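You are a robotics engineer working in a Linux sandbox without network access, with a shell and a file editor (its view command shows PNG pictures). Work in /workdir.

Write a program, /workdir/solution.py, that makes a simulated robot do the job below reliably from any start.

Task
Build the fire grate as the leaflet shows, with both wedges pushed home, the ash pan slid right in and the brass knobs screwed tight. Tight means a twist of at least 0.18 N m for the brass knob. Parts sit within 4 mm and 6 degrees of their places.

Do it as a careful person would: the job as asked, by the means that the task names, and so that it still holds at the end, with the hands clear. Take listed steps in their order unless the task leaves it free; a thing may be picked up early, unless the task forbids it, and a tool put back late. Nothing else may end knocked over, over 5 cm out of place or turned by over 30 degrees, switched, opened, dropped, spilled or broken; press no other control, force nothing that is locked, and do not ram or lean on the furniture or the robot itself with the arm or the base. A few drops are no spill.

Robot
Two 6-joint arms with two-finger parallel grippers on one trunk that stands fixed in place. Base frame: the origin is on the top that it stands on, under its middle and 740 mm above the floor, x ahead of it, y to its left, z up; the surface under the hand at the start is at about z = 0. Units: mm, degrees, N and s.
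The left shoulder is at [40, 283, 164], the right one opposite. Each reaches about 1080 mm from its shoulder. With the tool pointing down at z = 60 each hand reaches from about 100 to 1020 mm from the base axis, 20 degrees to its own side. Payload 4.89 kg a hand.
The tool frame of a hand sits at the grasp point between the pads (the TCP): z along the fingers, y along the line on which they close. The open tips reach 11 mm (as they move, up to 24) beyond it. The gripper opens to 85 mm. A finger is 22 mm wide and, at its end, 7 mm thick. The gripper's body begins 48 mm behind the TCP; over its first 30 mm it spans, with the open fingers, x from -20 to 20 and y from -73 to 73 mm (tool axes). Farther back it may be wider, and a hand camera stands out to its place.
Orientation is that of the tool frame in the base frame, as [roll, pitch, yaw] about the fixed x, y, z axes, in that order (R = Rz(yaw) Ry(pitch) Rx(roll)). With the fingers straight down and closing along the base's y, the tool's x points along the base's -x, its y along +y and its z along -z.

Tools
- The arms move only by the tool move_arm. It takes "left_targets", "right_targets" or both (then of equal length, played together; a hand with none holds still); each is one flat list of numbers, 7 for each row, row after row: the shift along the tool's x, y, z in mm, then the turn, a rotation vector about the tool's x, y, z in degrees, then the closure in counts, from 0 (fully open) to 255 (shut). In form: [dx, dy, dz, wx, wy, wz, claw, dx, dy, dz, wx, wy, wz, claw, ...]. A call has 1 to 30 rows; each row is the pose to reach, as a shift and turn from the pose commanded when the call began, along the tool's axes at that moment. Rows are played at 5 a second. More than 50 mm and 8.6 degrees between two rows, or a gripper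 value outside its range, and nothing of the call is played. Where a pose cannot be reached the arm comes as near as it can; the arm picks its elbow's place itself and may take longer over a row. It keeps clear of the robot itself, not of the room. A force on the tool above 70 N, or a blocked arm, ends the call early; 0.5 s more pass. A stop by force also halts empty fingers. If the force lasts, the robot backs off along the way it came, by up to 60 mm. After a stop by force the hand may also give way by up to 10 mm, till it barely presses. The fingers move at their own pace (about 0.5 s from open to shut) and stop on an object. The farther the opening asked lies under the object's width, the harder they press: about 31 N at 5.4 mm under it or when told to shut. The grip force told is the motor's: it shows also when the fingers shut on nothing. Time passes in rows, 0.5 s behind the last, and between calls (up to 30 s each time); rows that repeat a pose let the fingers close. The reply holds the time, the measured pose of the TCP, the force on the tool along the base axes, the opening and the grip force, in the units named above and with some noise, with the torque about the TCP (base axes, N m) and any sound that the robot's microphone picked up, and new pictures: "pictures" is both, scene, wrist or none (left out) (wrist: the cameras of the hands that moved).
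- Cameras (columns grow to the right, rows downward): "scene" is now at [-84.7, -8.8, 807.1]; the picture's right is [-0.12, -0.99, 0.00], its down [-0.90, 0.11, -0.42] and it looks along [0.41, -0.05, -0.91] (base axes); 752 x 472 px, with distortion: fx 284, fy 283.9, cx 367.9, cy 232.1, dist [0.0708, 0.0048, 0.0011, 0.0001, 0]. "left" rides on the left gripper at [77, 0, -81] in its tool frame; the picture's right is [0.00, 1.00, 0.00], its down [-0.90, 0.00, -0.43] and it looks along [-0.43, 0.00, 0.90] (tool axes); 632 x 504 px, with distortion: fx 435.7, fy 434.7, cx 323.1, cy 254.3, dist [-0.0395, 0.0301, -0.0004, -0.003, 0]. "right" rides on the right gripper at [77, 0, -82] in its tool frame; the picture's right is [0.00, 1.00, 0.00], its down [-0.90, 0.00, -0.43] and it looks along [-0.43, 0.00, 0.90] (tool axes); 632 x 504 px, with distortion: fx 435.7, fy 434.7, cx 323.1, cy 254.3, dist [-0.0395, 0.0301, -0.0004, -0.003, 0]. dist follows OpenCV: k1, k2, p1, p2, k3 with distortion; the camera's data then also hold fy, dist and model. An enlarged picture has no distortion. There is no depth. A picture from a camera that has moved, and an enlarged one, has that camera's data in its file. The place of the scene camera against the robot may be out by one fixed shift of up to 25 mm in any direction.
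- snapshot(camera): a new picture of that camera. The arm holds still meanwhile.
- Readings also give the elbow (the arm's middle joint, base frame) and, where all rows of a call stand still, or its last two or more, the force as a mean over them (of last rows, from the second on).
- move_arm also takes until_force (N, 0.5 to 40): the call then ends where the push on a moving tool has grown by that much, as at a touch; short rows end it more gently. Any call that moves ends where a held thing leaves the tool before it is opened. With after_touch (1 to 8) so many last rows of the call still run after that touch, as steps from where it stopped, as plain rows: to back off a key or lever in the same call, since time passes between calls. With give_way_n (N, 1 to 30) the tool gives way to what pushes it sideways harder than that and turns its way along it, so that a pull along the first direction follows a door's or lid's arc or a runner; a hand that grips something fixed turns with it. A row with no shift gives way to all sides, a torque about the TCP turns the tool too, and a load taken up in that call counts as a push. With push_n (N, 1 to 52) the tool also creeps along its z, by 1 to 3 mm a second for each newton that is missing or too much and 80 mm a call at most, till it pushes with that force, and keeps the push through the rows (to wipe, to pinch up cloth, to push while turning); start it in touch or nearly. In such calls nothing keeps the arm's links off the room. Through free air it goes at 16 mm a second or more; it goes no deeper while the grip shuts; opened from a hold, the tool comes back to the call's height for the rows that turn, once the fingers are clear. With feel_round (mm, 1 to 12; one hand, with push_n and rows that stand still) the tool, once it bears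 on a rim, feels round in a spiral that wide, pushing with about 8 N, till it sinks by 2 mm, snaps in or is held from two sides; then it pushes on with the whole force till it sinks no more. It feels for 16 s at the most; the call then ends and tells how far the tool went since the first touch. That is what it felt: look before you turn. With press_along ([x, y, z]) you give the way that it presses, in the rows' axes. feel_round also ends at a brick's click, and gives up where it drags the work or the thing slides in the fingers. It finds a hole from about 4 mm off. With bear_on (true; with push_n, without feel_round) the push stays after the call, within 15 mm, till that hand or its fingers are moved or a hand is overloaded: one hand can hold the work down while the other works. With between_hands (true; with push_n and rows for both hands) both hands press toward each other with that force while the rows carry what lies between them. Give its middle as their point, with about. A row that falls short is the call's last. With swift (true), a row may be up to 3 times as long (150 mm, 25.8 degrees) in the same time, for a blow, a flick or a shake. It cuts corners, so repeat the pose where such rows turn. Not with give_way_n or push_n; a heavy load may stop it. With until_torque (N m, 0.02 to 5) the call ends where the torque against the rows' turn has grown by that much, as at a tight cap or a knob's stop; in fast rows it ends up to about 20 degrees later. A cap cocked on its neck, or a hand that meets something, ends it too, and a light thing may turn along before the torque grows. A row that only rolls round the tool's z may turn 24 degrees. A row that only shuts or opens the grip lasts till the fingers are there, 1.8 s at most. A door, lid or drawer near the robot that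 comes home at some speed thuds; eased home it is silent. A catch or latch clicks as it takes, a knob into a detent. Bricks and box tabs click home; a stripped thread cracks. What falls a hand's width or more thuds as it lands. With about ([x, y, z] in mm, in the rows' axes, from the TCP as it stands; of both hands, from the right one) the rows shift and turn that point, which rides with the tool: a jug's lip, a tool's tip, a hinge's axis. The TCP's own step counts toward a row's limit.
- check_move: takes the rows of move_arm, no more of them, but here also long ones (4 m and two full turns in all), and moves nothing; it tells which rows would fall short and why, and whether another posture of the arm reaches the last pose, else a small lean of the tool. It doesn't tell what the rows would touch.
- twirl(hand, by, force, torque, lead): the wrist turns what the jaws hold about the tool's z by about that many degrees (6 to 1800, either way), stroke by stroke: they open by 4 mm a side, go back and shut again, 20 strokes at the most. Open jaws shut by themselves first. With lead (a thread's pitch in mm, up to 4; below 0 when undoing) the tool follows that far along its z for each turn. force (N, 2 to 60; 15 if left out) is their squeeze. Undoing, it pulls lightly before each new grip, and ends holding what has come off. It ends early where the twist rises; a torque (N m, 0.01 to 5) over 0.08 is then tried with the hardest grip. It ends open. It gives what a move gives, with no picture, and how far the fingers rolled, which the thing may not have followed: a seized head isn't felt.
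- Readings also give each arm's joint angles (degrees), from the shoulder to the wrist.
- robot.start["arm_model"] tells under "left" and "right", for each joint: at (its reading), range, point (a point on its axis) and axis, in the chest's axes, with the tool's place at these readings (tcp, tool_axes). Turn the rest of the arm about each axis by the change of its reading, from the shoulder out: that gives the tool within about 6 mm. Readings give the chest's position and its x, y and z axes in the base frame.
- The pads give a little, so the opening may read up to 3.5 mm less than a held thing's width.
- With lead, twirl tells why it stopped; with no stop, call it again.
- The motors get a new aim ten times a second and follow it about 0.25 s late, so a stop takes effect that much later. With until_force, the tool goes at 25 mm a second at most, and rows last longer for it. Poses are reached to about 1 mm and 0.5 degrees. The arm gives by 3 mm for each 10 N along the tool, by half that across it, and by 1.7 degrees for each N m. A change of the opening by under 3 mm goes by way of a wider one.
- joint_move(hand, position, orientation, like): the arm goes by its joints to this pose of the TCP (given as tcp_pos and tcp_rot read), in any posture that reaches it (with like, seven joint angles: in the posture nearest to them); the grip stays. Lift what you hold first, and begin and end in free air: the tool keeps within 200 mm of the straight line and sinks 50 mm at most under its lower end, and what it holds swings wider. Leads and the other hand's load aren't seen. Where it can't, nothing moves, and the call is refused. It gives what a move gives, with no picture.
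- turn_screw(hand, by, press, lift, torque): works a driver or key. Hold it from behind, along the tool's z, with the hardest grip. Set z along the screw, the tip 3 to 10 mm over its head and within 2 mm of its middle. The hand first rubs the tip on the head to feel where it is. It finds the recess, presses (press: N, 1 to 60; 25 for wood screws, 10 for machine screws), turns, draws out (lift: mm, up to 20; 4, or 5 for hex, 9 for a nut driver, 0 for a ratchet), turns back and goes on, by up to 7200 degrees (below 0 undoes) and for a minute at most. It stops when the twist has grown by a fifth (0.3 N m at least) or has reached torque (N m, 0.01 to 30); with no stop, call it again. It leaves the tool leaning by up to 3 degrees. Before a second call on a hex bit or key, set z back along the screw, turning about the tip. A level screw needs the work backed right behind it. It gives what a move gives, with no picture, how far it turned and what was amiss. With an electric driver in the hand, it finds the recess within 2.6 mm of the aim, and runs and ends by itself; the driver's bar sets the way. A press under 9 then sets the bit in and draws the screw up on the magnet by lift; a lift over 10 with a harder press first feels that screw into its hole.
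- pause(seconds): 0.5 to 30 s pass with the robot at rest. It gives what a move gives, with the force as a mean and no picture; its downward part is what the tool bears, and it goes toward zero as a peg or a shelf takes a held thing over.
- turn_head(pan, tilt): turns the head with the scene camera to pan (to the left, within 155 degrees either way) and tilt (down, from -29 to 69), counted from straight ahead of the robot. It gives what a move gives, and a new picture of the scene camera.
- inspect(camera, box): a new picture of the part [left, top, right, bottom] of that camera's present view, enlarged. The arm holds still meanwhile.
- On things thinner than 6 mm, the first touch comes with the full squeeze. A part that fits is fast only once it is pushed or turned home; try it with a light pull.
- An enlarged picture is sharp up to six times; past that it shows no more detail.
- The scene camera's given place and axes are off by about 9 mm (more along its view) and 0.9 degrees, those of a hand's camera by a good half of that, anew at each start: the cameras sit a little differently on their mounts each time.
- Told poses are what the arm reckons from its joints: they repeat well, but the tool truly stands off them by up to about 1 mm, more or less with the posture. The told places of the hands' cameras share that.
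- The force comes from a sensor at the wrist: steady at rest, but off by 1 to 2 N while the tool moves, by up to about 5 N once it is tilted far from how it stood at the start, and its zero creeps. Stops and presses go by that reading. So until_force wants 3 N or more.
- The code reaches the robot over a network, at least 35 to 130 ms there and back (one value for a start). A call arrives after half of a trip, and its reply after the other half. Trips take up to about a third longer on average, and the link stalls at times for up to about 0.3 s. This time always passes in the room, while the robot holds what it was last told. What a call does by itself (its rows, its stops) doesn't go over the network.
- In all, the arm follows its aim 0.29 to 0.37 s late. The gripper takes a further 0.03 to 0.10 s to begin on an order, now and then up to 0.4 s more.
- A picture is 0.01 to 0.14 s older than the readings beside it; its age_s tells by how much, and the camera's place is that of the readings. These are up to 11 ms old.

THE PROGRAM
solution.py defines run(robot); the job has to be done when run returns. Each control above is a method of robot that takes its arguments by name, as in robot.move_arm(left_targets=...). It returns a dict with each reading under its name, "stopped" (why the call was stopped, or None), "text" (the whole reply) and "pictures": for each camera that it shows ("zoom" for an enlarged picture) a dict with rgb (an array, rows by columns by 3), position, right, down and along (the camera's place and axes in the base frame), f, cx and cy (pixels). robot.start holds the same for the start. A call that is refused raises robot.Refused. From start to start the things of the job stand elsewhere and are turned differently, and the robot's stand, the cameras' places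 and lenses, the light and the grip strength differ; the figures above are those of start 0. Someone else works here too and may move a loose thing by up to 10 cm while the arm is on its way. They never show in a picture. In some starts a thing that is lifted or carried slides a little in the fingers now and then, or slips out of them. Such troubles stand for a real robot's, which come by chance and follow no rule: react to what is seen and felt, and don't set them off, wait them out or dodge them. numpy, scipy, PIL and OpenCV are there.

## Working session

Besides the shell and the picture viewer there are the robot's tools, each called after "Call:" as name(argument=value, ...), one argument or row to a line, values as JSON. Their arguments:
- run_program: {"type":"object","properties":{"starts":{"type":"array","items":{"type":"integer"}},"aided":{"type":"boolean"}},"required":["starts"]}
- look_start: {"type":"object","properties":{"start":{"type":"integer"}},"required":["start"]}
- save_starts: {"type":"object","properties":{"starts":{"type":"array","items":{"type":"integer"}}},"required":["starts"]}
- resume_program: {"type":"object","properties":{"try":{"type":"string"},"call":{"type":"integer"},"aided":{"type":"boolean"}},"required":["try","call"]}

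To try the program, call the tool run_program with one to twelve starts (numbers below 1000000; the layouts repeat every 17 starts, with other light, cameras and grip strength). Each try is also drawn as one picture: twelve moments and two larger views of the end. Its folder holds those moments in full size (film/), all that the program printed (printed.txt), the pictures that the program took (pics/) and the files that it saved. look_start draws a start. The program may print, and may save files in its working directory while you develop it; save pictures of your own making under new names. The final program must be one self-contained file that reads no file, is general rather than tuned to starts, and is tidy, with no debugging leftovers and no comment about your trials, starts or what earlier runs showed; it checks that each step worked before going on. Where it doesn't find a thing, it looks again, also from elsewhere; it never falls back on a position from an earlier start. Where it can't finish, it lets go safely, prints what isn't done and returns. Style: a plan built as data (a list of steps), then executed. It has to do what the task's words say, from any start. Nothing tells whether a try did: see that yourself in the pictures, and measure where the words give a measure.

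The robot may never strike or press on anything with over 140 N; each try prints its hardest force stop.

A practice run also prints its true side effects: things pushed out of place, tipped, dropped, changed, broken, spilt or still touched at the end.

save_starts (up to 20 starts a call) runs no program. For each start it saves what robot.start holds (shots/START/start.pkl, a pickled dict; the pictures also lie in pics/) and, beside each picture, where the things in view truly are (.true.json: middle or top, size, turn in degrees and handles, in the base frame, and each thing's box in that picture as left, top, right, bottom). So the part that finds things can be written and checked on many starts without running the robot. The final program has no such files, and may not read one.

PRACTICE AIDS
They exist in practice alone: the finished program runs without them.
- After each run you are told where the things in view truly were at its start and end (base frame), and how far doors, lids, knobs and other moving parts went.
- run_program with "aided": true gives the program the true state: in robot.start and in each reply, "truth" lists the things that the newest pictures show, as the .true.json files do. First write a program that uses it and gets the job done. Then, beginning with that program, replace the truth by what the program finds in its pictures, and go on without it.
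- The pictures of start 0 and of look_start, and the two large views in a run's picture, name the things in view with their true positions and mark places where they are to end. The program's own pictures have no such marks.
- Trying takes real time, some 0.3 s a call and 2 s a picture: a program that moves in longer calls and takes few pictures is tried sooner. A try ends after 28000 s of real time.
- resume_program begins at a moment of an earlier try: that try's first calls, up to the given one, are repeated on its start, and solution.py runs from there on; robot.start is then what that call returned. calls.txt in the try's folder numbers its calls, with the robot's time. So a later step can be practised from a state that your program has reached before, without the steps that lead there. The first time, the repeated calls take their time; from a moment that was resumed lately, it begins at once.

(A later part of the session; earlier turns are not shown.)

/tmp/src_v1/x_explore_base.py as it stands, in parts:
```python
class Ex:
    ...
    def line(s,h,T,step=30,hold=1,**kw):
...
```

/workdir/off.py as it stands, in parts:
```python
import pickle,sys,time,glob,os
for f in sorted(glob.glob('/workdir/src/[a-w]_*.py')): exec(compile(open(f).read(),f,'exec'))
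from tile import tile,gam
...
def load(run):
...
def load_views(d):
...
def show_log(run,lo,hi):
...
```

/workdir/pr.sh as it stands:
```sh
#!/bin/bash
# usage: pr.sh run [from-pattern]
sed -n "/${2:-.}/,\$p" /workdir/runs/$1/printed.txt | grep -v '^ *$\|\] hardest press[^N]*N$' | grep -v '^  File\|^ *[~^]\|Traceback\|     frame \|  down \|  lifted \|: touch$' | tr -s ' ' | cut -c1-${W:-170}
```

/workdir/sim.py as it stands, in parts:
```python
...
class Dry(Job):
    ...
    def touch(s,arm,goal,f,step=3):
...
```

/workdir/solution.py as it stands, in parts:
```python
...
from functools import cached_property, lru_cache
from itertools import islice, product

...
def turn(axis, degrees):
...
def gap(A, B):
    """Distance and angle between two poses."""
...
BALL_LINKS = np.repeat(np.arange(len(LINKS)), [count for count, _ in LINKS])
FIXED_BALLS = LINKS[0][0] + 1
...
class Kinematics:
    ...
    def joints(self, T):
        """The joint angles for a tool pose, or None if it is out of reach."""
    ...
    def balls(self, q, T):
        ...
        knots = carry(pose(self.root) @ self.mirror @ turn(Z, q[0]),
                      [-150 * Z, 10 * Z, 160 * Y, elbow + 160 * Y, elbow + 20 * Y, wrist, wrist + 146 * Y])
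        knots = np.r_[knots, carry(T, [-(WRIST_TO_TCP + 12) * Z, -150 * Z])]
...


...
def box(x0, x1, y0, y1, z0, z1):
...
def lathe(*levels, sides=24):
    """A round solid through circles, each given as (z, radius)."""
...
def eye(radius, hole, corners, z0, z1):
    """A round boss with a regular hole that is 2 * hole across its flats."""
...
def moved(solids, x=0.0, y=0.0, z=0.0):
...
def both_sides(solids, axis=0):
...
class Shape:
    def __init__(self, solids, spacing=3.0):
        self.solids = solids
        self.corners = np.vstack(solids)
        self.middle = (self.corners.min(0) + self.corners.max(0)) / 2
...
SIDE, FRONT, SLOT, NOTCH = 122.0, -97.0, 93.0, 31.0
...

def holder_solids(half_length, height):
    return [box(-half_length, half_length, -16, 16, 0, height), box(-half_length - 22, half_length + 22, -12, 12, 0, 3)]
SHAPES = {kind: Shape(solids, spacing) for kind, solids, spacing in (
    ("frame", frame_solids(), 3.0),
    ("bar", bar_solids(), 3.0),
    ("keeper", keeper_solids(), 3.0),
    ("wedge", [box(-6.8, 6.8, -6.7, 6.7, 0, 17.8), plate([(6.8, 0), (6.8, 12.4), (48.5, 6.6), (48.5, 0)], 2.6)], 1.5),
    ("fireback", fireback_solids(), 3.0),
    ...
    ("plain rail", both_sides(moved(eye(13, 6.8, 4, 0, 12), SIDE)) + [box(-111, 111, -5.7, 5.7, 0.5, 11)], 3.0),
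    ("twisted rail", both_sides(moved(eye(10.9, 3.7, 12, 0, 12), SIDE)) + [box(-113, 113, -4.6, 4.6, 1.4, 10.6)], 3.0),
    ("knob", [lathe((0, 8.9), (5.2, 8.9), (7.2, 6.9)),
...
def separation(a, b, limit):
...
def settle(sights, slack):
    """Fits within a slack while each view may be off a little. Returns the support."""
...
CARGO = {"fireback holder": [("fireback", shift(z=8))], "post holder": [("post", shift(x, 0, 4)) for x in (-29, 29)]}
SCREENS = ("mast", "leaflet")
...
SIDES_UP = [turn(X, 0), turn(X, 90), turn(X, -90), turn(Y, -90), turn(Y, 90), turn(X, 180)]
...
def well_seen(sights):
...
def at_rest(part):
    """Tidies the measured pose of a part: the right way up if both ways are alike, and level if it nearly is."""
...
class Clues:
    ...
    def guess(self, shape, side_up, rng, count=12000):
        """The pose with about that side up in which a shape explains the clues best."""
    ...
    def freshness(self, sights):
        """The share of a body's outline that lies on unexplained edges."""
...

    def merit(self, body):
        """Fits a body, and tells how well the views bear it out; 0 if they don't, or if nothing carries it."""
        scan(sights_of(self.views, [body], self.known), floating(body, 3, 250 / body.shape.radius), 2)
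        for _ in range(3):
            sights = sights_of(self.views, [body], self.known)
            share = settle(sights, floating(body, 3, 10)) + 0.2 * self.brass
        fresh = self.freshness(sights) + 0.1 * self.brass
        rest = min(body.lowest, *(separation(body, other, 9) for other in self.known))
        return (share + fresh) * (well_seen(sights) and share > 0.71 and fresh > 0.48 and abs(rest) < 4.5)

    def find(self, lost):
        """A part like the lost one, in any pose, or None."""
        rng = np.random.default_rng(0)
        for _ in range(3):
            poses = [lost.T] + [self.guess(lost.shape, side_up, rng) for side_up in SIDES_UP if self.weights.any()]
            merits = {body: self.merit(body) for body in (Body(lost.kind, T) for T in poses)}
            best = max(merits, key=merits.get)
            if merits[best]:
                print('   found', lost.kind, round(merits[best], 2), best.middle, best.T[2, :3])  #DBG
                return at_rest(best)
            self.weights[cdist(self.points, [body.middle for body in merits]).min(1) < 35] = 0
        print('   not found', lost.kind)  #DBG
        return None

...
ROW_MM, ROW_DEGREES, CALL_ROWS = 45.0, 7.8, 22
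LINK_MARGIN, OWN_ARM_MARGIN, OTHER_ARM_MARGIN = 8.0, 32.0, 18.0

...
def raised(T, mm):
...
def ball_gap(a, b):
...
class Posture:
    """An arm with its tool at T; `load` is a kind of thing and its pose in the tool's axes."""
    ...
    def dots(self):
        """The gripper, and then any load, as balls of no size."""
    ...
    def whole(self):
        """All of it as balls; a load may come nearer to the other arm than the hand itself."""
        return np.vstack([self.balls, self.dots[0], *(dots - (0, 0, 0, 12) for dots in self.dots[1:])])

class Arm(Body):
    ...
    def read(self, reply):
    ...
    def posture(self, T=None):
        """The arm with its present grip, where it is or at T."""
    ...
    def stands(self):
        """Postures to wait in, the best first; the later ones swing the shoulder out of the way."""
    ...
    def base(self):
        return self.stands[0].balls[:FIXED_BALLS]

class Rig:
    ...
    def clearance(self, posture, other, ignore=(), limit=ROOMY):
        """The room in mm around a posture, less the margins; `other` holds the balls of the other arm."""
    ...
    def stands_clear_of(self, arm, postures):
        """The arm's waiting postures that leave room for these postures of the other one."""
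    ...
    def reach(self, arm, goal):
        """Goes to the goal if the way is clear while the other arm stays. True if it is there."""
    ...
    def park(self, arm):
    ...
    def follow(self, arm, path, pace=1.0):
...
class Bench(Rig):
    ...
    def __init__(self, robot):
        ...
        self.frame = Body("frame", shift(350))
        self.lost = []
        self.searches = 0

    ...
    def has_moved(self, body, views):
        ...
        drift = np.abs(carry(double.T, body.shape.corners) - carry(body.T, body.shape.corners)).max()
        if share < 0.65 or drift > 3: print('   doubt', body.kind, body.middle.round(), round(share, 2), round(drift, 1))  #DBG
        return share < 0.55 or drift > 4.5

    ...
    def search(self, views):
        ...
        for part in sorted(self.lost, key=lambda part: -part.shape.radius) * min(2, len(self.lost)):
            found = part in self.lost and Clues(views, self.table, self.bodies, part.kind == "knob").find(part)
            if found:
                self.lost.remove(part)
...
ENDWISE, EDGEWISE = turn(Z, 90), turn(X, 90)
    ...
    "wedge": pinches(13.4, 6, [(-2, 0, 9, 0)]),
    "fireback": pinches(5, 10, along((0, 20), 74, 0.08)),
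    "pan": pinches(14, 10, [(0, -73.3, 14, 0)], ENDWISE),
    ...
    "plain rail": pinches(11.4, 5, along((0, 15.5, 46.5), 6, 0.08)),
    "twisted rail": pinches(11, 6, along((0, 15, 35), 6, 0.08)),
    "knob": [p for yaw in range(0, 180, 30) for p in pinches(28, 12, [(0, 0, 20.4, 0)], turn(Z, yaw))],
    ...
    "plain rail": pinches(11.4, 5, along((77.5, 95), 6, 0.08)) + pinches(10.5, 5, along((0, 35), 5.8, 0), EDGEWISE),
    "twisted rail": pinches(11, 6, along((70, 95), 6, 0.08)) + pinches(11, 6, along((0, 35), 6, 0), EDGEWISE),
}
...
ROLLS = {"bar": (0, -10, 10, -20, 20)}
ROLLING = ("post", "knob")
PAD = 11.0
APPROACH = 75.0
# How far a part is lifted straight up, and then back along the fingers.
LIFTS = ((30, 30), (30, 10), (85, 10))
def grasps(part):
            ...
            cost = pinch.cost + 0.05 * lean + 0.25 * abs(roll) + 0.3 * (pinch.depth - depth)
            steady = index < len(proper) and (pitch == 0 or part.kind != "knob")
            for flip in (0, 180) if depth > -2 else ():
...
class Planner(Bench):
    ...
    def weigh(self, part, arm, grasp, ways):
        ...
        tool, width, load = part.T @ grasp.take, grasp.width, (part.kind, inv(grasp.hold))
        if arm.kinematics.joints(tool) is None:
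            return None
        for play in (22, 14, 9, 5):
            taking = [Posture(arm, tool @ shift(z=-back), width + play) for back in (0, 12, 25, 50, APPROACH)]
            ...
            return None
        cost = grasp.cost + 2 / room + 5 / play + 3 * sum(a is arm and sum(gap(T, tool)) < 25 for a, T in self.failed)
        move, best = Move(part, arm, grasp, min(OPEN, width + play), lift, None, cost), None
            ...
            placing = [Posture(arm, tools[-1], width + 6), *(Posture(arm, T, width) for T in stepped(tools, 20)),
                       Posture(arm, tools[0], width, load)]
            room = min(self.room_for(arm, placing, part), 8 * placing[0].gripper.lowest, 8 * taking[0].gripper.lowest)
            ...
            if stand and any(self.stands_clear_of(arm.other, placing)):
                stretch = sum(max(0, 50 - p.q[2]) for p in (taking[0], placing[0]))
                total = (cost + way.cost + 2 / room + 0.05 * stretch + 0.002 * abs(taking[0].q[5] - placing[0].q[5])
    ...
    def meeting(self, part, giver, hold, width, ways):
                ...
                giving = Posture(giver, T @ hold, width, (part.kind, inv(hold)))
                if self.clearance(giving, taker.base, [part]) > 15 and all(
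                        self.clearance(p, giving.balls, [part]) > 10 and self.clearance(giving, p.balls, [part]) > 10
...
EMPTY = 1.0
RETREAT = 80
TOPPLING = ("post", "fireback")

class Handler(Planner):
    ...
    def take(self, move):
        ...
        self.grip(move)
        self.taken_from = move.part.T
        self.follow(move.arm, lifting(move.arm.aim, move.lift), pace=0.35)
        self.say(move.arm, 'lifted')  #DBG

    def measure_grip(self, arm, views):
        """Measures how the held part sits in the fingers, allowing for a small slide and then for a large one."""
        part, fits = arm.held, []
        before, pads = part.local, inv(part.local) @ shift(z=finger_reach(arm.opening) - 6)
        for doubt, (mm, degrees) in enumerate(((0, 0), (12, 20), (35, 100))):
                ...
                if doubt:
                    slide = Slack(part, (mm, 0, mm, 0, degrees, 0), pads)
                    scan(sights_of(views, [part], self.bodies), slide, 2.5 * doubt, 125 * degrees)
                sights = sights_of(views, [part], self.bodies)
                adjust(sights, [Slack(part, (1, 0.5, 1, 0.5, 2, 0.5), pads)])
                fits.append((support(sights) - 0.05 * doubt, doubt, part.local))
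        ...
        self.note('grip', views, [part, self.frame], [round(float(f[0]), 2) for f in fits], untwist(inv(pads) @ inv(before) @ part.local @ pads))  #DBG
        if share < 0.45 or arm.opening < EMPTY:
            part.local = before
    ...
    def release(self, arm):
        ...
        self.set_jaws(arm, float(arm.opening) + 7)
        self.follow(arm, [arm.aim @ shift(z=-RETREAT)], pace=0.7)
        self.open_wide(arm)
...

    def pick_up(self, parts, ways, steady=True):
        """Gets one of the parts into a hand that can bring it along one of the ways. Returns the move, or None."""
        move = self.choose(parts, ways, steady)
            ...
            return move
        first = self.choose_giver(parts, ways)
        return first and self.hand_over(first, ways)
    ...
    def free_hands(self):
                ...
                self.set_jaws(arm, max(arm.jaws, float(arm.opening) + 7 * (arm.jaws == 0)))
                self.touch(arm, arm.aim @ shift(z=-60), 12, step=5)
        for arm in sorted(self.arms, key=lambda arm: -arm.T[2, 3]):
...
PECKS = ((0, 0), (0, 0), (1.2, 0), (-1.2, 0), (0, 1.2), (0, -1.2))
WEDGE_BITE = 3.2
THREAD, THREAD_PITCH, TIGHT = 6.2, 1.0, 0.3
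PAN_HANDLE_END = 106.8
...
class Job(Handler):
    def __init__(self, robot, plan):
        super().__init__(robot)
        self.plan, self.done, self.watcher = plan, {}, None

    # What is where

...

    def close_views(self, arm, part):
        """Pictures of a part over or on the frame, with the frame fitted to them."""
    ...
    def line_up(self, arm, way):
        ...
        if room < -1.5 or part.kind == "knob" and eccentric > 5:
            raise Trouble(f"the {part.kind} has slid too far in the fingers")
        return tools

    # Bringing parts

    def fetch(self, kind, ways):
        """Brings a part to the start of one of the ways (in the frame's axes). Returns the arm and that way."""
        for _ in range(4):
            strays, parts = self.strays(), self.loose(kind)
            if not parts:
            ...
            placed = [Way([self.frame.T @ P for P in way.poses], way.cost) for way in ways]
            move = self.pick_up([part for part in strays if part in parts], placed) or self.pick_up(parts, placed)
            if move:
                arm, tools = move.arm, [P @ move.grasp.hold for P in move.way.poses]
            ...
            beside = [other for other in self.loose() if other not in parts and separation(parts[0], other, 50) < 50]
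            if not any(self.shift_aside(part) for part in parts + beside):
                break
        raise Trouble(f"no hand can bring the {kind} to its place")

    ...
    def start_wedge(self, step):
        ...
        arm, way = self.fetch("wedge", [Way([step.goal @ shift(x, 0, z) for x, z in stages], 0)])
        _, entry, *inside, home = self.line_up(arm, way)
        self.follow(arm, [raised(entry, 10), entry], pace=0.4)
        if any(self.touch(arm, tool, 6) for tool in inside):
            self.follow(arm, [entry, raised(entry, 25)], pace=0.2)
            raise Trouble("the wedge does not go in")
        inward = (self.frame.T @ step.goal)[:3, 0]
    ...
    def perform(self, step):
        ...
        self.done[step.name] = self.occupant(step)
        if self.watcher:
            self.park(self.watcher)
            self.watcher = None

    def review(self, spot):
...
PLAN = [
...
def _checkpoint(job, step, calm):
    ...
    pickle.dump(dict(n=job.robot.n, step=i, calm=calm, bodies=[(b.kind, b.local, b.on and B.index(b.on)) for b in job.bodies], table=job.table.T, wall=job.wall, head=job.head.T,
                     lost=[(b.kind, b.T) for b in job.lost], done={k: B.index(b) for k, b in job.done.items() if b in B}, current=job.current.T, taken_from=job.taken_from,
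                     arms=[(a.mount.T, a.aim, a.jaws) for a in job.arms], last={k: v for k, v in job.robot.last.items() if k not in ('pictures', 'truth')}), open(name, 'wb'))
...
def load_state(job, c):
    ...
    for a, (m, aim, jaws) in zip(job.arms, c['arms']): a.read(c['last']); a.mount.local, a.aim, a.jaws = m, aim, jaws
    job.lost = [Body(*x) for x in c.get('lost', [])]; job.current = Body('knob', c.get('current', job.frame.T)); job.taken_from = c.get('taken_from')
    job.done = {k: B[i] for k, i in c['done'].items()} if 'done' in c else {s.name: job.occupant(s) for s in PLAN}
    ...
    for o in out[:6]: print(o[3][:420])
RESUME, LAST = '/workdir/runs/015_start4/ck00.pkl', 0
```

View /workdir/v/a.png

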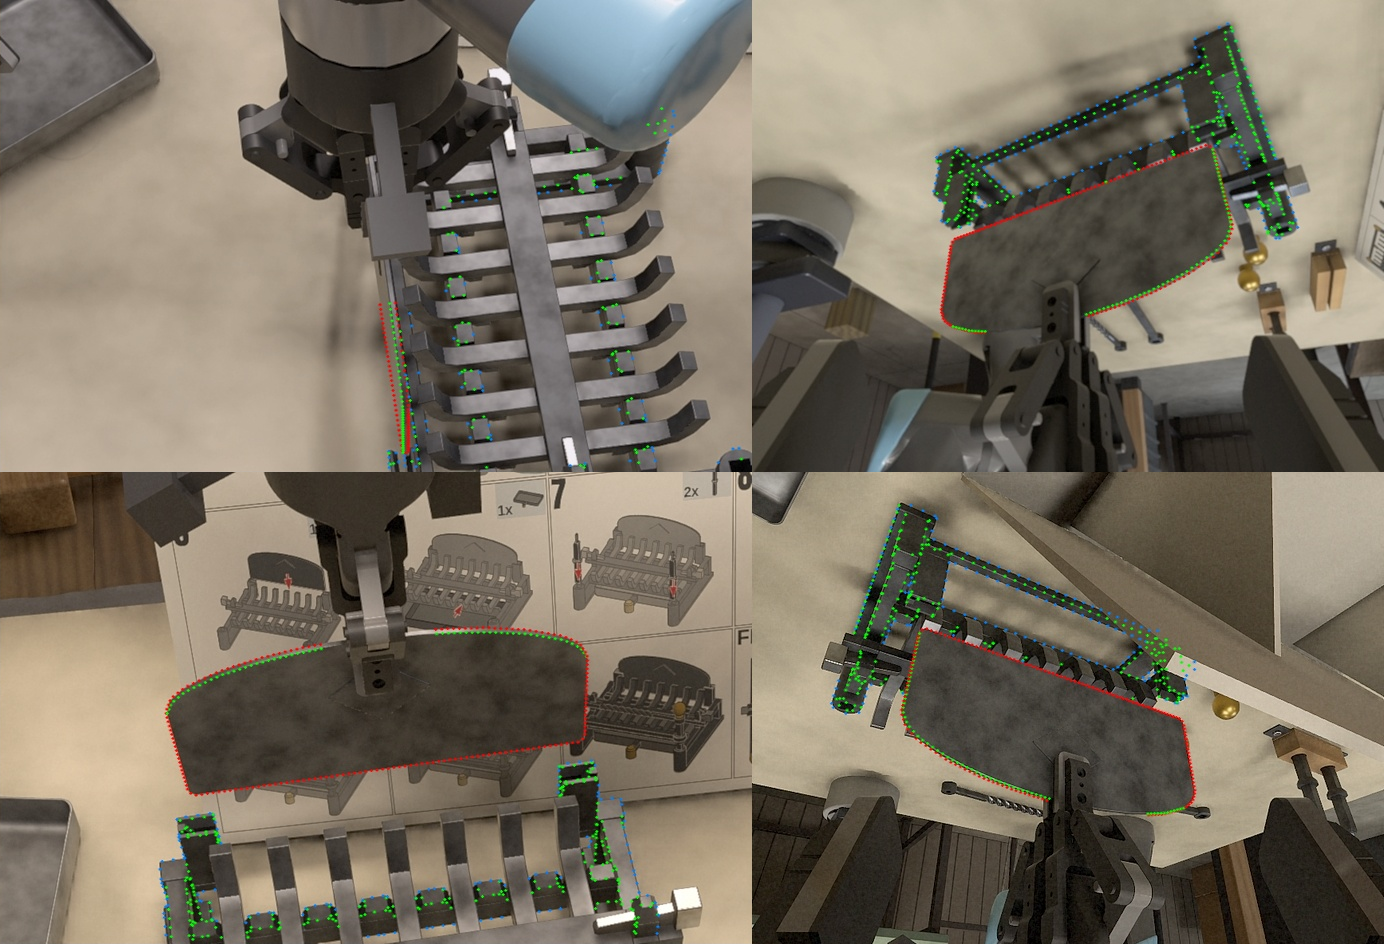

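```bash
cd /workdir && ls runs/015_start*/search*.pkl | tr '\n' ' ' | sed 's/runs\/015_//g'; cat > t47.py <<'E'
from off import *
def show(d,V,b,B):
    S=sights_of(V,[b],B); S0=sights_of(V,[b],[])
    print('     ',[tuple(int(x) for x in s.matches()) for s in S],'free',[int(s.matches()[1]) for s in S0])
for f in sys.argv[1:]:
    d=pickle.load(open(f,'rb')); V=load_views(d['views']); B=[Body(k,T) for k,T in d['bodies']]; tab=Body('table',d['table'])
    print(f)
    for k,T in d.get('lost') or [(d['kind'],shift(300,0,100))]:
        b=Clues(V,tab,B,k=='knob').find(Body(k,T))
        if b: show(d,V,b,B); B.append(b)
E
(python3 t47.py runs/015_start{0,14}/search*.pkl > v/a.txt &  python3 t47.py runs/015_start{3,4}/search*.pkl runs/014_start12/drop?.pkl > v/b.txt; wait) 2>&1 | tail -3; cat v/a.txt v/b.txt | sed 's/runs\///' | tr -s ' '
```

```text
start0/search0144.pkl start0/search0450.pkl start0/search0514.pkl start0/search0529.pkl start0/search0543.pkl start0/search0559.pkl start0/search0573.pkl start0/search0588.pkl start0/search0650.pkl start14/search0103.pkl start14/search0418.pkl start14/search0482.pkl start14/search0555.pkl start14/search0572.pkl start3/search0522.pkl start3/search0568.pkl start3/search0581.pkl start3/search0647.pkl     d=pickle.load(open(f,'rb')); V=load_views(d['views']); B=[Body(k,T) for k,T in d['bodies']]; tab=Body('table',d['table'])
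                  ~~~~^^^^^^^^
FileNotFoundError: [Errno 2] No such file or directory: 'runs/015_start4/search*.pkl'
015_start0/search0144.pkl
 found bar 1.94 [307.4 265.7 5.9] [-0. -1. 0.]
 [(143, 143), (137, 137), (128, 128), (112, 124), (143, 147), (131, 138)] free [143, 137, 128, 124, 147, 138]
015_start0/search0450.pkl
 not found fireback
015_start0/search0514.pkl
 not found fireback
015_start0/search0529.pkl
 not found fireback
015_start0/search0543.pkl
 not found fireback
015_start0/search0559.pkl
 found fireback 1.68 [359.6 5.4 23.6] [ 0. -0.8 0.5]
 [(0, 0), (0, 2), (20, 51), (0, 0), (17, 57)] free [0, 8, 102, 0, 82, 0]
015_start0/search0573.pkl
 not found fireback
015_start0/search0588.pkl
 not found fireback
015_start0/search0650.pkl
 found fireback 1.26 [359.8 6. 23. ] [-0. -0.9 0.5]
 [(16, 103), (2, 28), (51, 84), (25, 46), (75, 102), (36, 69)] free [185, 141, 162, 169, 185, 156]
015_start14/search0103.pkl
 found bar 1.91 [334. 485.8 6.3] [ 0. -1. -0.]
 [(84, 112), (137, 137), (140, 144), (113, 145), (103, 108), (144, 145)] free [112, 137, 144, 145, 108, 145]
015_start14/search0418.pkl
 not found fireback
015_start14/search0482.pkl
 found fireback 1.39 [423. 61.1 6.3] [0. 1. 0.1]
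 [(66, 80), (9, 42), (74, 88), (8, 22), (74, 83), (33, 51)] free [187, 124, 170, 174, 187, 167]
015_start14/search0555.pkl
 not found plain rail
015_start14/search0572.pkl
 found plain rail 1.85 [ 253.2 -282.9 6.3] [0. 0. 1.]
 [(43, 217), (214, 216), (212, 221), (213, 223), (169, 224), (216, 222)] free [217, 216, 221, 223, 224, 222]
015_start3/search0522.pkl
 found twisted rail 1.7 [249. -24. 55.3] [ 0.4 -0.9 -0. ]
 [(150, 195), (88, 177), (150, 190), (123, 200), (141, 192), (162, 170)] free [198, 181, 193, 200, 192, 175]
015_start3/search0568.pkl
 not found fireback
015_start3/search0581.pkl
 found fireback 1.38 [474.2 -3.5 6.6] [-0. 1. -0.2]
 [(40, 52), (67, 89), (34, 52), (43, 94), (1, 35), (37, 92)] free [187, 187, 186, 187, 186, 187]
015_start3/search0647.pkl
 found fireback 1.34 [319. -0.8 48.3] [-0. -0. 1.]
 [(44, 85), (38, 54), (7, 84), (24, 44), (63, 84), (27, 48)] free [187, 181, 187, 184, 187, 172]
```

```bash
cd /workdir && (python3 t47.py runs/014_start12/drop[0-4].pkl > v/a.txt &  python3 t47.py runs/014_start12/drop[5-9].pkl > v/b.txt; wait) 2>&1 | tail -3; cat v/a.txt v/b.txt | grep -v ^runs | tr -s ' '; ./pr.sh 015_start3 'CK 18 ' | head -12; ./pr.sh 015_start0 'CK 10 ' | head -16; python3 -c "
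from off import *
show_log('015_start0',350,354)"
```

```text
 found wedge 1.65 [376.8 18.8 5.3] [-0.1 -1. -0. ]
 [(80, 113), (72, 112), (99, 110), (69, 78), (73, 85)] free [113, 112, 110, 108, 113]
 found knob 1.79 [ 273.9 -179.9 12.3] [ 0.4 -0.9 0.3]
 [(27, 41), (32, 42), (44, 46), (33, 43), (39, 43)] free [46, 47, 46, 43, 43]
 found post 1.74 [243.9 25. 9.3] [-0.5 -0.8 0.1]
 [(144, 155), (140, 150), (112, 154), (126, 154), (152, 154)] free [155, 150, 154, 154, 154]
 found bar 1.55 [285. 32. 38.9] [ 0.4 -0.8 0.3]
 [(125, 143), (126, 142), (93, 126), (126, 136), (121, 126)] free [145, 144, 129, 139, 136]
 found plain rail 1.76 [ 225.2 -231.3 14.7] [-0. -0. 1.]
 [(94, 216), (184, 211), (199, 207), (99, 140), (189, 208)] free [227, 223, 218, 152, 220]
 found bar 1.79 [297.7 337.4 19.2] [-0. -0. 1.]
 [(35, 144), (137, 144), (95, 134), (128, 129), (139, 139)] free [144, 144, 134, 129, 139]
 found wedge 1.85 [223.8 111.5 9.4] [0. 0. 1.]
 [(81, 116), (58, 95), (108, 110), (106, 115), (113, 114)] free [116, 95, 110, 115, 114]
 found keeper 1.49 [431.8 32.2 52.3] [ 0.3 0.4 -0.9]
 [(207, 241), (197, 235), (191, 222), (207, 249), (214, 239)] free [244, 240, 222, 250, 239]
 found knob 1.48 [415.1 47. 14.8] [ 0. 0.6 -0.8]
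 [(21, 23), (18, 23), (4, 20), (15, 15), (0, 15)] free [44, 46, 48, 34, 45]
 found fireback 1.77 [357. 350. 17.] [-0.2 -1. -0. ]
 [(30, 138), (170, 187), (158, 185), (102, 187), (93, 184)] free [138, 187, 185, 187, 187]
CK 18 twisted rail call 478 t 857.7 cpu 54
 move twisted rail [ 76. -220. 0.] right at [ 5.5 0. 28.3] z [-0.5 0. -0.9] open 33 cost 3.7
 look 481 0.79 [ 0.3 0.3 0. 0. 0. -0.2]
 grip 490 [0.35, 0.47, 0.47] [ 1.8 0.1 5. -0. -14. 0. ]
 lean [0.1 0.9] 0.31
 in 493 [ 6.9 -0.4 -8. 0.1 -0.1 0.2] F [-1.6 -0.3 2.4] M [14. 1. 8.] w 12.5
 grip 497 [0.34, 0.53, 0.38] [ -0.5 0.2 2.8 0. -13.2 0. ]
 lean [0.8 1.2] 0.39
 in 500 [-2.7 -0.3 2. 0.3 0.3 -0. ] F [-4.5 -0.6 3.6] M [ 12. 5. -12.] w 11.8
 [502] right hand out of reach, approached as far as the arm can: row 1 (row 1: the arm would meet the other arm; short by 5.0 mm and 0.0 degrees)
Trouble: the right arm ended 75 mm short (no stop was told)
 @ 502 perform/set_in/let_go/release/follow 
CK 10 right wedge in call 339 t 668.6 cpu 49
 move wedge [ 506. -174. 0.] right at [ 3.1 0. 28.1] z [-0.3 0. -1. ] open 35.4 cost 3.4
 look 341 0.92 [ 0.3 -0.7 0. 0. 0. -0.2]
 grip 351 [0.87, 0.86] [ 0.1 0.4 -0.2 0.2 0.4 0.3]
Trouble: the wedge does not go in
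 @ 354 perform/start_wedge 
CK 10_354 right wedge in call 354 t 698.6 cpu 50
 doubt pan [575. 316. 13.] 0.81 3.3
 move wedge [ 506. -173. -0.] right at [ 3.1 0. 28.2] z [-0.3 0. -1. ] open 35.4 cost 3.3
 look 378 0.95 [-0.4 -0.2 0. 0. -0. -0.3]
 grip 388 [0.85, 0.79] [ 0.1 0.4 -0.1 0.2 0.9 0.3]
 crept 401 13.2 12.6 True F [ 1.7 4.2 -0.6] M [-12. 17. 6.] w 13.9
 seat 407 0.93 [ 2.5 -0.6 -0. -0.2 -0.2 0.4]
CK 11 right wedge home call 409 t 806.5 cpu 54
 move wedge [368. 158. 66.] left at [-2. 0. 27.6] z [ 0. 0. -1.] open 35.4 cost 1.6
 seat 415 0.97 [ 2.6 -0.4 0. 0.1 -0.3 0.1]
352 move_arm right 5  694.8 [371.6, 193.3, 95.8] F [1.5, 1.0, -1.6] w 13.9 30.7 
353 move_arm right 7 6 696.4 [370.6, 186.6, 95.7] F [2.0, 2.0, -2.2] w 13.9 30.4 stopped in row 5 (right hand): the force on the tool changed by as muc
354 move_arm right 7  698.6 [370.4, 193.0, 121.1] F [1.6, 0.9, -1.9] w 13.9 30.7 
```

View /workdir/runs/015_start3/o0490_grip.jpg

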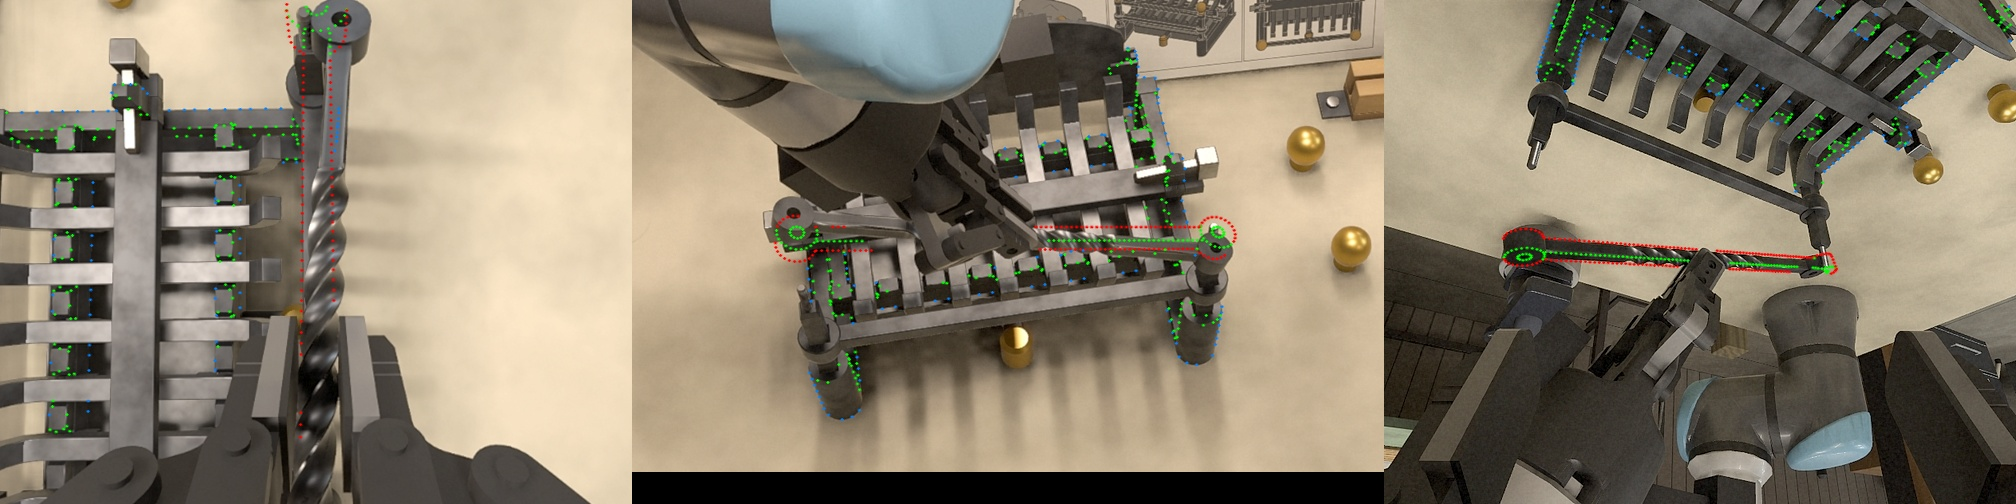

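```bash
cd /workdir && grep -A5 'move twisted' runs/01[0-4]*/printed.txt | grep -v 'frame\|\[[0-9]*\] ' | tr -s ' ' | cut -c1-190 | head; grep -A12 'move twisted' runs/01[0-4]*/printed.txt | grep 'grip' | tr -s ' ' | head -3; python3 - <<'E'
from off import *
out=[]
for f in ('runs/015_start14/search0572.pkl','runs/015_start0/search0450.pkl','runs/015_start14/search0418.pkl'):
    d=pickle.load(open(f,'rb')); V=load_views(d['views']); B=[Body(k,T) for k,T in d['bodies']]
    r=[b for b in B if b.kind=='twisted rail'][0]; T0=r.T
    for v in V:
        S=sights_of([v],[r],B)
        if S and S[0].matches()[1]>170:
            r.local=T0; adjust(S,[sliding(r,3,2)]); c=unit(carry(inv(r.T),v.T[:3,3]))
            g=np.mgrid[-16:16:.2,-140:140:.2]; P=np.dstack([g[1],g[0],g[0]*0+6])
            im=sample(v.rgb,v.project(carry(r.T,P)))[...,::-1].copy()
            for x in range(-140,141,10): cv2.line(im,(700+5*x,0),(700+5*x,12 if x%50 else 25),(0,0,255))
            cv2.putText(im,str(c.round(2)),(150,150),0,.5,(255,0,0)); out.append((-abs(c[2])+abs(c[1]),gam(im,.6)))
cv2.imwrite('v/a.png',np.vstack([i for _,i in sorted(out,key=lambda o:o[0])[:4]]))
E
```

```text
runs/013_start12/printed.txt: move twisted rail [ 132. -181. 0.] left at [ 0. 0. 26.1] z [ 0. 0. -1.] x [ 1. -0. 0.] open 33 cost 2.6
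runs/013_start12/printed.txt- look 443 0.8 [ 0.9 -0.4 0. 0. 0. 0.1]
runs/013_start12/printed.txt- down 445 [-0.1 0.5 -0.1 -0.3 -0.1 -0.1] F [-0.3 0.7 0.1] M [-9. -5. 2.] w 33.2
runs/013_start12/printed.txt- lifted 447 F [ 0.1 0.6 -2.4] M [-9. 1. -1.] w 11.6
runs/013_start12/printed.txt- grip 453 [0.78, 0.74] [ 0.2 0.2 0. -0.2 0. -0.4]
runs/013_start12/printed.txt- grip 453 [0.78, 0.74] [ 0.2 0.2 0. -0.2 0. -0.4]
```

View /workdir/v/a.png

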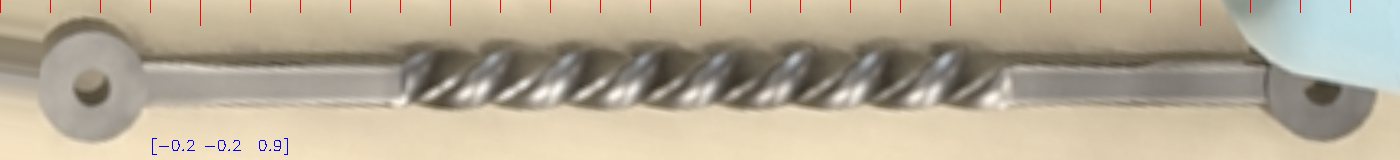

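```bash
cd /workdir && cp -r src old/src_ctx4 && cat > ed.py <<'E'
def sub(f,*pairs):
    p='/workdir/src/'+f+'.py'; s=open(p).read()
    for a,b in zip(pairs[::2],pairs[1::2]):
        assert s.count(a)==1,(f,s.count(a),a); s=s.replace(a,b)
    open(p,'w').write(s)
E
python3 - <<'E'
from ed import sub
sub('a_geom','elbow + 20 * Y, wrist, wrist + 146 * Y])','elbow + 20 * Y, wrist - 20 * Y, wrist + 146 * Y])')
sub('b_shape','        self.solids = solids\n','        self.solids, self.spacing = solids, spacing\n')
sub('c_parts','''both_sides(moved(eye(10.9, 3.7, 12, 0, 12), SIDE)) + [box(-113, 113, -4.6, 4.6, 1.4, 10.6)], 3.0),''','''twisted_rail_solids(), 3.0),''',
'def holder_solids','''def twisted_rail_solids():
    end = [*moved(eye(10.9, 3.7, 12, 0, 12), SIDE), box(60, 113, -4.1, 4.1, 1.9, 10.1)]
    return both_sides(end) + [carry(shift(z=6) @ turn(Y, 90), lathe((-60, 5.2), (60, 5.2), sides=12))]


def holder_solids''')
sub('f_rig','8.0, 32.0, 18.0','8.0, 32.0, 28.0\nBASE_MARGIN = 22.0',
'''        """All of it as balls; a load may come nearer to the other arm than the hand itself."""
        return np.vstack([self.balls, self.dots[0],''','''        """All that the other arm has to keep off, as balls; it may come nearer to a load than to the hand."""
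        balls = self.balls + np.outer(BALL_LINKS == 0, (0, 0, 0, BASE_MARGIN))
        return np.vstack([balls, self.dots[0],''',
'self.stands[0].balls[:FIXED_BALLS]','self.stands[0].whole[:FIXED_BALLS]',
'''    # Paths
''','''    def withdrawn(self, arm, most):
        """The tool's pose once it is drawn back along the fingers as far as the arm has room."""
        other, loose = arm.other.posture().balls, [body for body in self.bodies if body.kind not in SCREENS]
        poses = [arm.aim @ shift(z=-back) for back in range(0, most + 1, 5)]
        least = min(0.0, self.clearance(arm.posture(poses[0]), other, loose)) - 5
        return list(takewhile(lambda T: self.clearance(arm.posture(T), other, loose) > least, poses))[-1]

    # Paths
''')
sub('a_geom','islice, product','islice, product, takewhile')
sub('e_find','''    def merit(self, body):
        """Fits a body, and tells how well the views bear it out; 0 if they don't, or if nothing carries it."""
''','''    def merit(self, body, credit):
        """Fits a body, and tells how well the views bear it out; 0 if they don't, or if nothing carries it."""
''',
''' + 0.2 * self.brass
        fresh = self.freshness(sights) + 0.1 * self.brass
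        rest = min(body.lowest, *(separation(body, other, 9) for other in self.known))
        return (share + fresh) * (well_seen(sights) and share > 0.71 and fresh > 0.48 and abs(rest) < 4.5)
''',''' + credit + 0.2 * self.brass
        fresh, seen = self.freshness(sights) + credit + 0.1 * self.brass, sum(s.matches()[1] for s in sights)
        merit = (share + fresh) * seen / (seen + 1.5 * body.shape.radius / body.shape.spacing)
        rest = min(body.lowest, *(max(separation(body, other, 9), -9 * (other.kind not in CARGO)) for other in self.known))
        return merit * (well_seen(sights) and share > 0.71 and fresh > 0.48 and merit > 1.3 and abs(rest) < 4.5)
''',
'''    def find(self, lost):
        """A part like the lost one, in any pose, or None."""
        rng = np.random.default_rng(0)
        for _ in range(3):
            poses = [lost.T] + [self.guess(lost.shape, side_up, rng) for side_up in SIDES_UP if self.weights.any()]
            merits = {body: self.merit(body) for body in (Body(lost.kind, T) for T in poses)}
            best = max(merits, key=merits.get)
            if merits[best]:
                print('   found', lost.kind, round(merits[best], 2), best.middle, best.T[2, :3])  #DBG
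                return at_rest(best)
            self.weights[cdist(self.points, [body.middle for body in merits]).min(1) < 35] = 0
        print('   not found', lost.kind)  #DBG
''','''    def find(self, kind, likely):
        """A part of a kind, in one of the likely poses or in any other; or None."""
        rng = np.random.default_rng(0)
        merits = {body: self.merit(body, 0.06) for body in (Body(kind, T) for T in likely)}
        for _ in range(3):
            guesses = [Body(kind, self.guess(SHAPES[kind], side_up, rng)) for side_up in SIDES_UP if self.weights.any()]
            for body in guesses:
                merits[body] = self.merit(body, 0)
                self.weights[np.linalg.norm(self.points - body.middle, axis=1) < 35] = 0
            best = max(merits, key=merits.get)
            if merits[best]:
                print('   found', kind, round(merits[best], 2), best.middle, best.T[2, :3])  #DBG
                return at_rest(best)
        print('   not found', kind)  #DBG
''')
sub('g_survey','        self.lost = []\n','        self.lost, self.haunts = [], []\n',
'share < 0.65 or drift > 3:','share < 0.65 or drift > 5:','drift > 4.5','drift > 8',
'''            found = part in self.lost and Clues(views, self.table, self.bodies, part.kind == "knob").find(part)
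''','''            kind, likely = part.kind, [body.T for body in (part, *self.haunts) if body.kind == part.kind]
            found = part in self.lost and Clues(views, self.table, self.bodies, kind == "knob").find(kind, likely)
''')
sub('h_plan','along((0, 20), 74, 0.08)','along((0, 20), 64, 0.08)) + pinches(5, 0, along((0, 20), 64, 0.08, 1.5)',
'along((0, 15, 35), 6, 0.08)','along((0, 15, 30), 6, 0.08)',
'pinches(11, 6, along((70, 95), 6, 0.08)) + pinches(11, 6, along((0, 35), 6, 0), EDGEWISE)','pinches(8.2, 6, along((73, 95), 6, 0.05)) + pinches(11, 6, along((0, 30), 6, 0), EDGEWISE)',
'ROLLING = ("post", "knob")\n','ROLLING = ("post", "knob")\nHELD_SQUARELY = ("knob", "twisted rail")\n',
'(pitch == 0 or part.kind != "knob")','(pitch == 0 or part.kind not in HELD_SQUARELY)',
'APPROACH = 75.0\n','APPROACH, RETREAT = 75, 80\n',
'''        if arm.kinematics.joints(tool) is None:
            return None
''','''        failures = [gap(T, tool) for other, T in self.failed if other is arm]
        if arm.kinematics.joints(tool) is None or sum(distance < 60 for distance, _ in failures) > 1:
            return None
''',
'3 * sum(a is arm and sum(gap(T, tool)) < 25 for a, T in self.failed)','3 * sum(sum(failure) < 25 for failure in failures)',
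'''                       Posture(arm, tools[0], width, load)]''','''                       Posture(arm, tools[0], width, load), Posture(arm, tools[-1] @ shift(z=-RETREAT), width + 6)]''',
'''stretch = sum(max(0, 50 - p.q[2]) for p in''','''stretch = sum(max(0, 50 - p.q[2]) + 3 * max(0, p.q[0] - 50) for p in''',
'''                if self.clearance(giving, taker.base, [part]) > 15 and all(''','''                leaving = Posture(giver, T @ hold @ shift(z=-RETREAT), width + 10)
                if min(self.clearance(p, taker.base, [part]) for p in (giving, leaving)) > 15 and all(''')
sub('i_hands','RETREAT = 80\n','''# How far a part can roll and yaw between the pads, which flat faces cannot.
WOBBLE = {"twisted rail": (25, 8)}
''',
'''        self.taken_from = move.part.T
''','''        self.taken_from = move.part.T
        self.haunts.append(Body(move.part.kind, move.part.T))
''',
'''        part, fits = arm.held, []
''','''        part, fits, (roll, yaw) = arm.held, [], WOBBLE.get(arm.held.kind, (0, 0))
''',
'(mm, 0, mm, 0, degrees, 0), pads)','(mm, 0, mm, roll, degrees, yaw), pads)',
'2.5 * doubt, 125 * degrees)','2.5 * doubt, 125 * degrees + 500 * roll)',
'(1, 0.5, 1, 0.5, 2, 0.5), pads)','(1, 0.5, 1, 0.5 + roll / 10, 2, 0.5 + yaw / 10), pads)',
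'share < 0.45 or','share < 0.52 or',
'[arm.aim @ shift(z=-RETREAT)], pace=0.7','[self.withdrawn(arm, RETREAT)], pace=0.7',
'self.touch(arm, arm.aim @ shift(z=-60), 12','self.touch(arm, self.withdrawn(arm, 60), 12',
'''    def pick_up(self, parts, ways, steady=True):
        """Gets one of the parts into a hand that can bring it along one of the ways. Returns the move, or None."""''',
'''    def pick_up(self, parts, ways, steady=True, pass_upright=True):
        """Gets one of the parts into a hand that can bring it along one of the ways. Returns the move, or None."""''',
'self.choose_giver(parts, ways)','self.choose_giver([part for part in parts if pass_upright or part.T[2, 2] < 0.9], ways)')
sub('j_job','''plan, {}, None
''','''plan, {}, None
        self.haunts += [Body(step.kind, step.goal, self.frame) for step in plan if not step.finishing]
''',
'''    def close_views(''','''    def dismiss_watcher(self):
        watcher, self.watcher = self.watcher, None
        if watcher:
            any(self.reach(watcher, stand.gripper.T) for stand in self.stands_clear_of(watcher, [watcher.other.posture()]))

    def close_views(''',
'''        if self.watcher:
            self.park(self.watcher)
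            self.watcher = None
''','''        self.dismiss_watcher()
''',
'''has slid too far in the fingers")
''','''has slid too far in the fingers")
        if any(ball_gap(arm.posture(T).whole, arm.other.posture().whole) < OTHER_ARM_MARGIN
               for T in (*tools, tools[-1] @ shift(z=-RETREAT))):
            self.dismiss_watcher()
''',
'''        for _ in range(4):
            strays, parts''','''        for again in range(5):
            strays, parts''',
'''            move = self.pick_up([part for part in strays if part in parts], placed) or self.pick_up(parts, placed)
''','''            move = (self.pick_up([part for part in strays if part in parts], placed, pass_upright=again)
                    or self.pick_up(parts, placed, pass_upright=again))
''',
'''            if not any(self.shift_aside(part) for part in parts + beside):
                break
        raise''','''            if not any(self.shift_aside(part) for part in parts + beside * bool(again)) and again:
                break
        self.failed.clear()
        raise''',
'''        _, entry, *inside, home = self.line_up(arm, way)
        self.follow(arm, [raised(entry, 10), entry], pace=0.4)
        if any(self.touch(arm, tool, 6) for tool in inside):
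            self.follow(arm, [entry, raised(entry, 25)], pace=0.2)
            raise''','''        for aside in WEDGE_PECKS:
            above, entry, *inside, home = self.line_up(arm, [shift(y=aside) @ P for P in way])
            self.follow(arm, [raised(entry, 10), entry], pace=0.4)
            if not any(self.touch(arm, tool, 6) for tool in inside):
                break
            self.say(arm, 'wedge caught', aside)  #DBG
            self.follow(arm, [entry, above], pace=0.2)
        else:
            raise''',
'WEDGE_BITE = 3.2\n','WEDGE_PECKS = (0, 0.9, -0.9, 1.8, -1.8)\nWEDGE_BITE = 3.2\n')
sub('y_dev',"taken_from=job.taken_from,","taken_from=job.taken_from, haunts=[(b.kind, b.T) for b in job.haunts if not b.on],",
"    job.lost = [","    job.haunts = [Body(s.kind, s.goal, job.frame) for s in PLAN if not s.finishing] + [Body(*x) for x in c.get('haunts', [])]\n    job.lost = [")
E
sed -i 's/\.find(Body(k,T))/.find(k,[T])/; s/if b: show(d,V,b,B); B/if b: B/' t47.py
cat > fin.sh <<'E'
#!/bin/bash
# builds the clean solution
cd /workdir; (cat src/0_doc.py; cat src/[a-w]_*.py | grep -v '#DBG') > solution.py; python3 -c "exec(open('solution.py').read())"; wc solution.py
E
chmod +x fin.sh; cat > src/0_doc.py <<'E'
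"""Builds the fire grate with two arms.

PLAN, at the end, lists the leaflet's steps. The robot first calibrates its cameras on the frame and finds the parts by
fitting models of them to its pictures. For each step it chooses a hand and a grasp, brings the part over the frame,
measures both again, sets the part in by touch and looks whether it sits. After any trouble it frees its hands, looks
over the table again and goes on from what it finds there.
"""
E
python3 - <<'E'
from off import *
for f in ('runs/015_start14/search0572.pkl','runs/015_start0/search0450.pkl','runs/015_start14/search0418.pkl','runs/015_start3/search0522.pkl'):
    d=pickle.load(open(f,'rb')); V=load_views(d['views']); B=[Body(k,T) for k,T in d['bodies']]
    for r in B:
        if r.kind=='twisted rail': print(settle(sights_of(V,[r],B),sliding(r,3,2)),len(r.shape.points))
E
(python3 t47.py runs/015_start0/search0{450,559,650}.pkl runs/015_start14/search04*.pkl > v/a.txt &  python3 t47.py runs/015_start3/search*.pkl > v/b.txt; wait) 2>&1 | tail -3; cat v/a.txt v/b.txt | sed 's/runs\///' | tr -s ' '
(python3 sim.py 010_start{1,2,3,5,10} & python3 sim.py 010_start12 015_start{0,4,14}; wait)
```

```text
0.927007299270073 876
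0.8679245283018868 876
0.8869565217391304 876
015_start0/search0450.pkl
 found fireback 1.67 [ 515.2 -307.3 52.1] [-0. -0. 1.]
015_start0/search0559.pkl
 not found fireback
015_start0/search0650.pkl
 not found fireback
015_start14/search0418.pkl
 found fireback 1.57 [ 515. -256.6 52.6] [ 0. -0. 1.]
015_start14/search0482.pkl
 not found fireback
015_start3/search0522.pkl
 found twisted rail 1.71 [249. -24. 55.7] [ 0.4 -0.9 -0. ]
015_start3/search0568.pkl
 not found fireback
015_start3/search0581.pkl
 not found fireback
015_start3/search0647.pkl
 not found fireback
     lean [0. 0.] 0.0
     lean [0. 0.] 0.0
     lean [0. 0.] 0.0
     lean [0. 0.] 0.0
010_start12 34s rows 2732 baL2 baL2 baL2 baL2 baL3 baL2 baL4 keR2 weR3 weL1 weR4 weR1 fiR1 paL1 poR2 poR1 plR3 twR4 knR2 knL1 knR1 knR1
010_start1 43s rows 946 baL3 baL3 baL2 baL3 baL3 baR3 baL6 keR4 weR1 FAIL left wedge in: Trouble('there is no clear way for the right arm') @perform:312/start_wedge:204/fetch:137/pick_up:132/take:63/hover:32/travel:185
015_start0 37s rows 1780 baL2 baL2 baL2 baL2 baL3 baL5 baL6 keR3 weR3 weR1 weR3 weL1 fiR1 paL1 paL1 paL1 paL1 paL1 FAIL ash pan in: Trouble('no hand can bring the pan to its place') @perform:312/start_pan:253/fetch:147
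     lean [0. 0.] 0.0
     lean [0. 0.] 0.0
     lean [0. 0.] 0.0
     lean [0. 0.] 0.0
010_start2 40s rows 2853 baL2 baL2 baL2 baL3 baL4 baL4 baL5 keR2 weR1 weL1 weR2 weR1 fiR1 paL1 poR2 poR1 plL4 twR3 twR2 knL1 knL1 knR1 knL1
015_start4 38s rows 1615 baR2 baL2 baL2 baL2 baL2 baL10 baR13 keR3 weR1 weR2 weL7 weL1 fiR1 FAIL ash pan in: Trouble('no hand can bring the pan to its place') @perform:312/start_pan:253/fetch:147
     lean [0. 0.] 0.0
     lean [0. 0.] 0.0
     lean [0. 0.] 0.0
     lean [0. 0.] 0.0
010_start3 47s rows 2896 baL2 baL2 baL1 baR2 baL2 baL3 baL6 keR4 weR1 weL1 weR2 weR1 fiR1 paL1 poR1 poR1 plR8 twR6 twR1 knR1 knL1 knR1 knR1
     lean [0. 0.] 0.0
     lean [0. 0.] 0.0
     lean [0. 0.] 0.0
     lean [0. 0.] 0.0
015_start14 51s rows 2704 baL2 baL2 baL1 baL2 baL3 baL3 baL3 keR2 weR2 weL1 weL7 weR1 fiR1 paL1 poR1 poR1 plR3 twR2 knL1 knL1 knR1 knL1
     lean [0. 0.] 0.0
     lean [0. 0.] 0.0
     lean [0. 0.] 0.0
     lean [0. 0.] 0.0
010_start5 44s rows 2873 baL2 baL2 baL1 baL2 baL3 baL3 baL3 keR4 weR2 weL1 weR3 weR1 fiR1 paL1 poR2 poR1 plR4 twR4 twR2 knL1 knL1 knR1 knR1
     lean [0. 0.] 0.0
     lean [0. 0.] 0.0
     lean [0. 0.] 0.0
     lean [0. 0.] 0.0
010_start10 57s rows 2695 baL2 baL2 baL2 baL2 baL4 baL6 baL8 keR4 weR3 weL1 weR2 weR1 fiR1 paL1 poR2 poR1 plR2 twR3 knL1 knL1 knL1 knL1
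```

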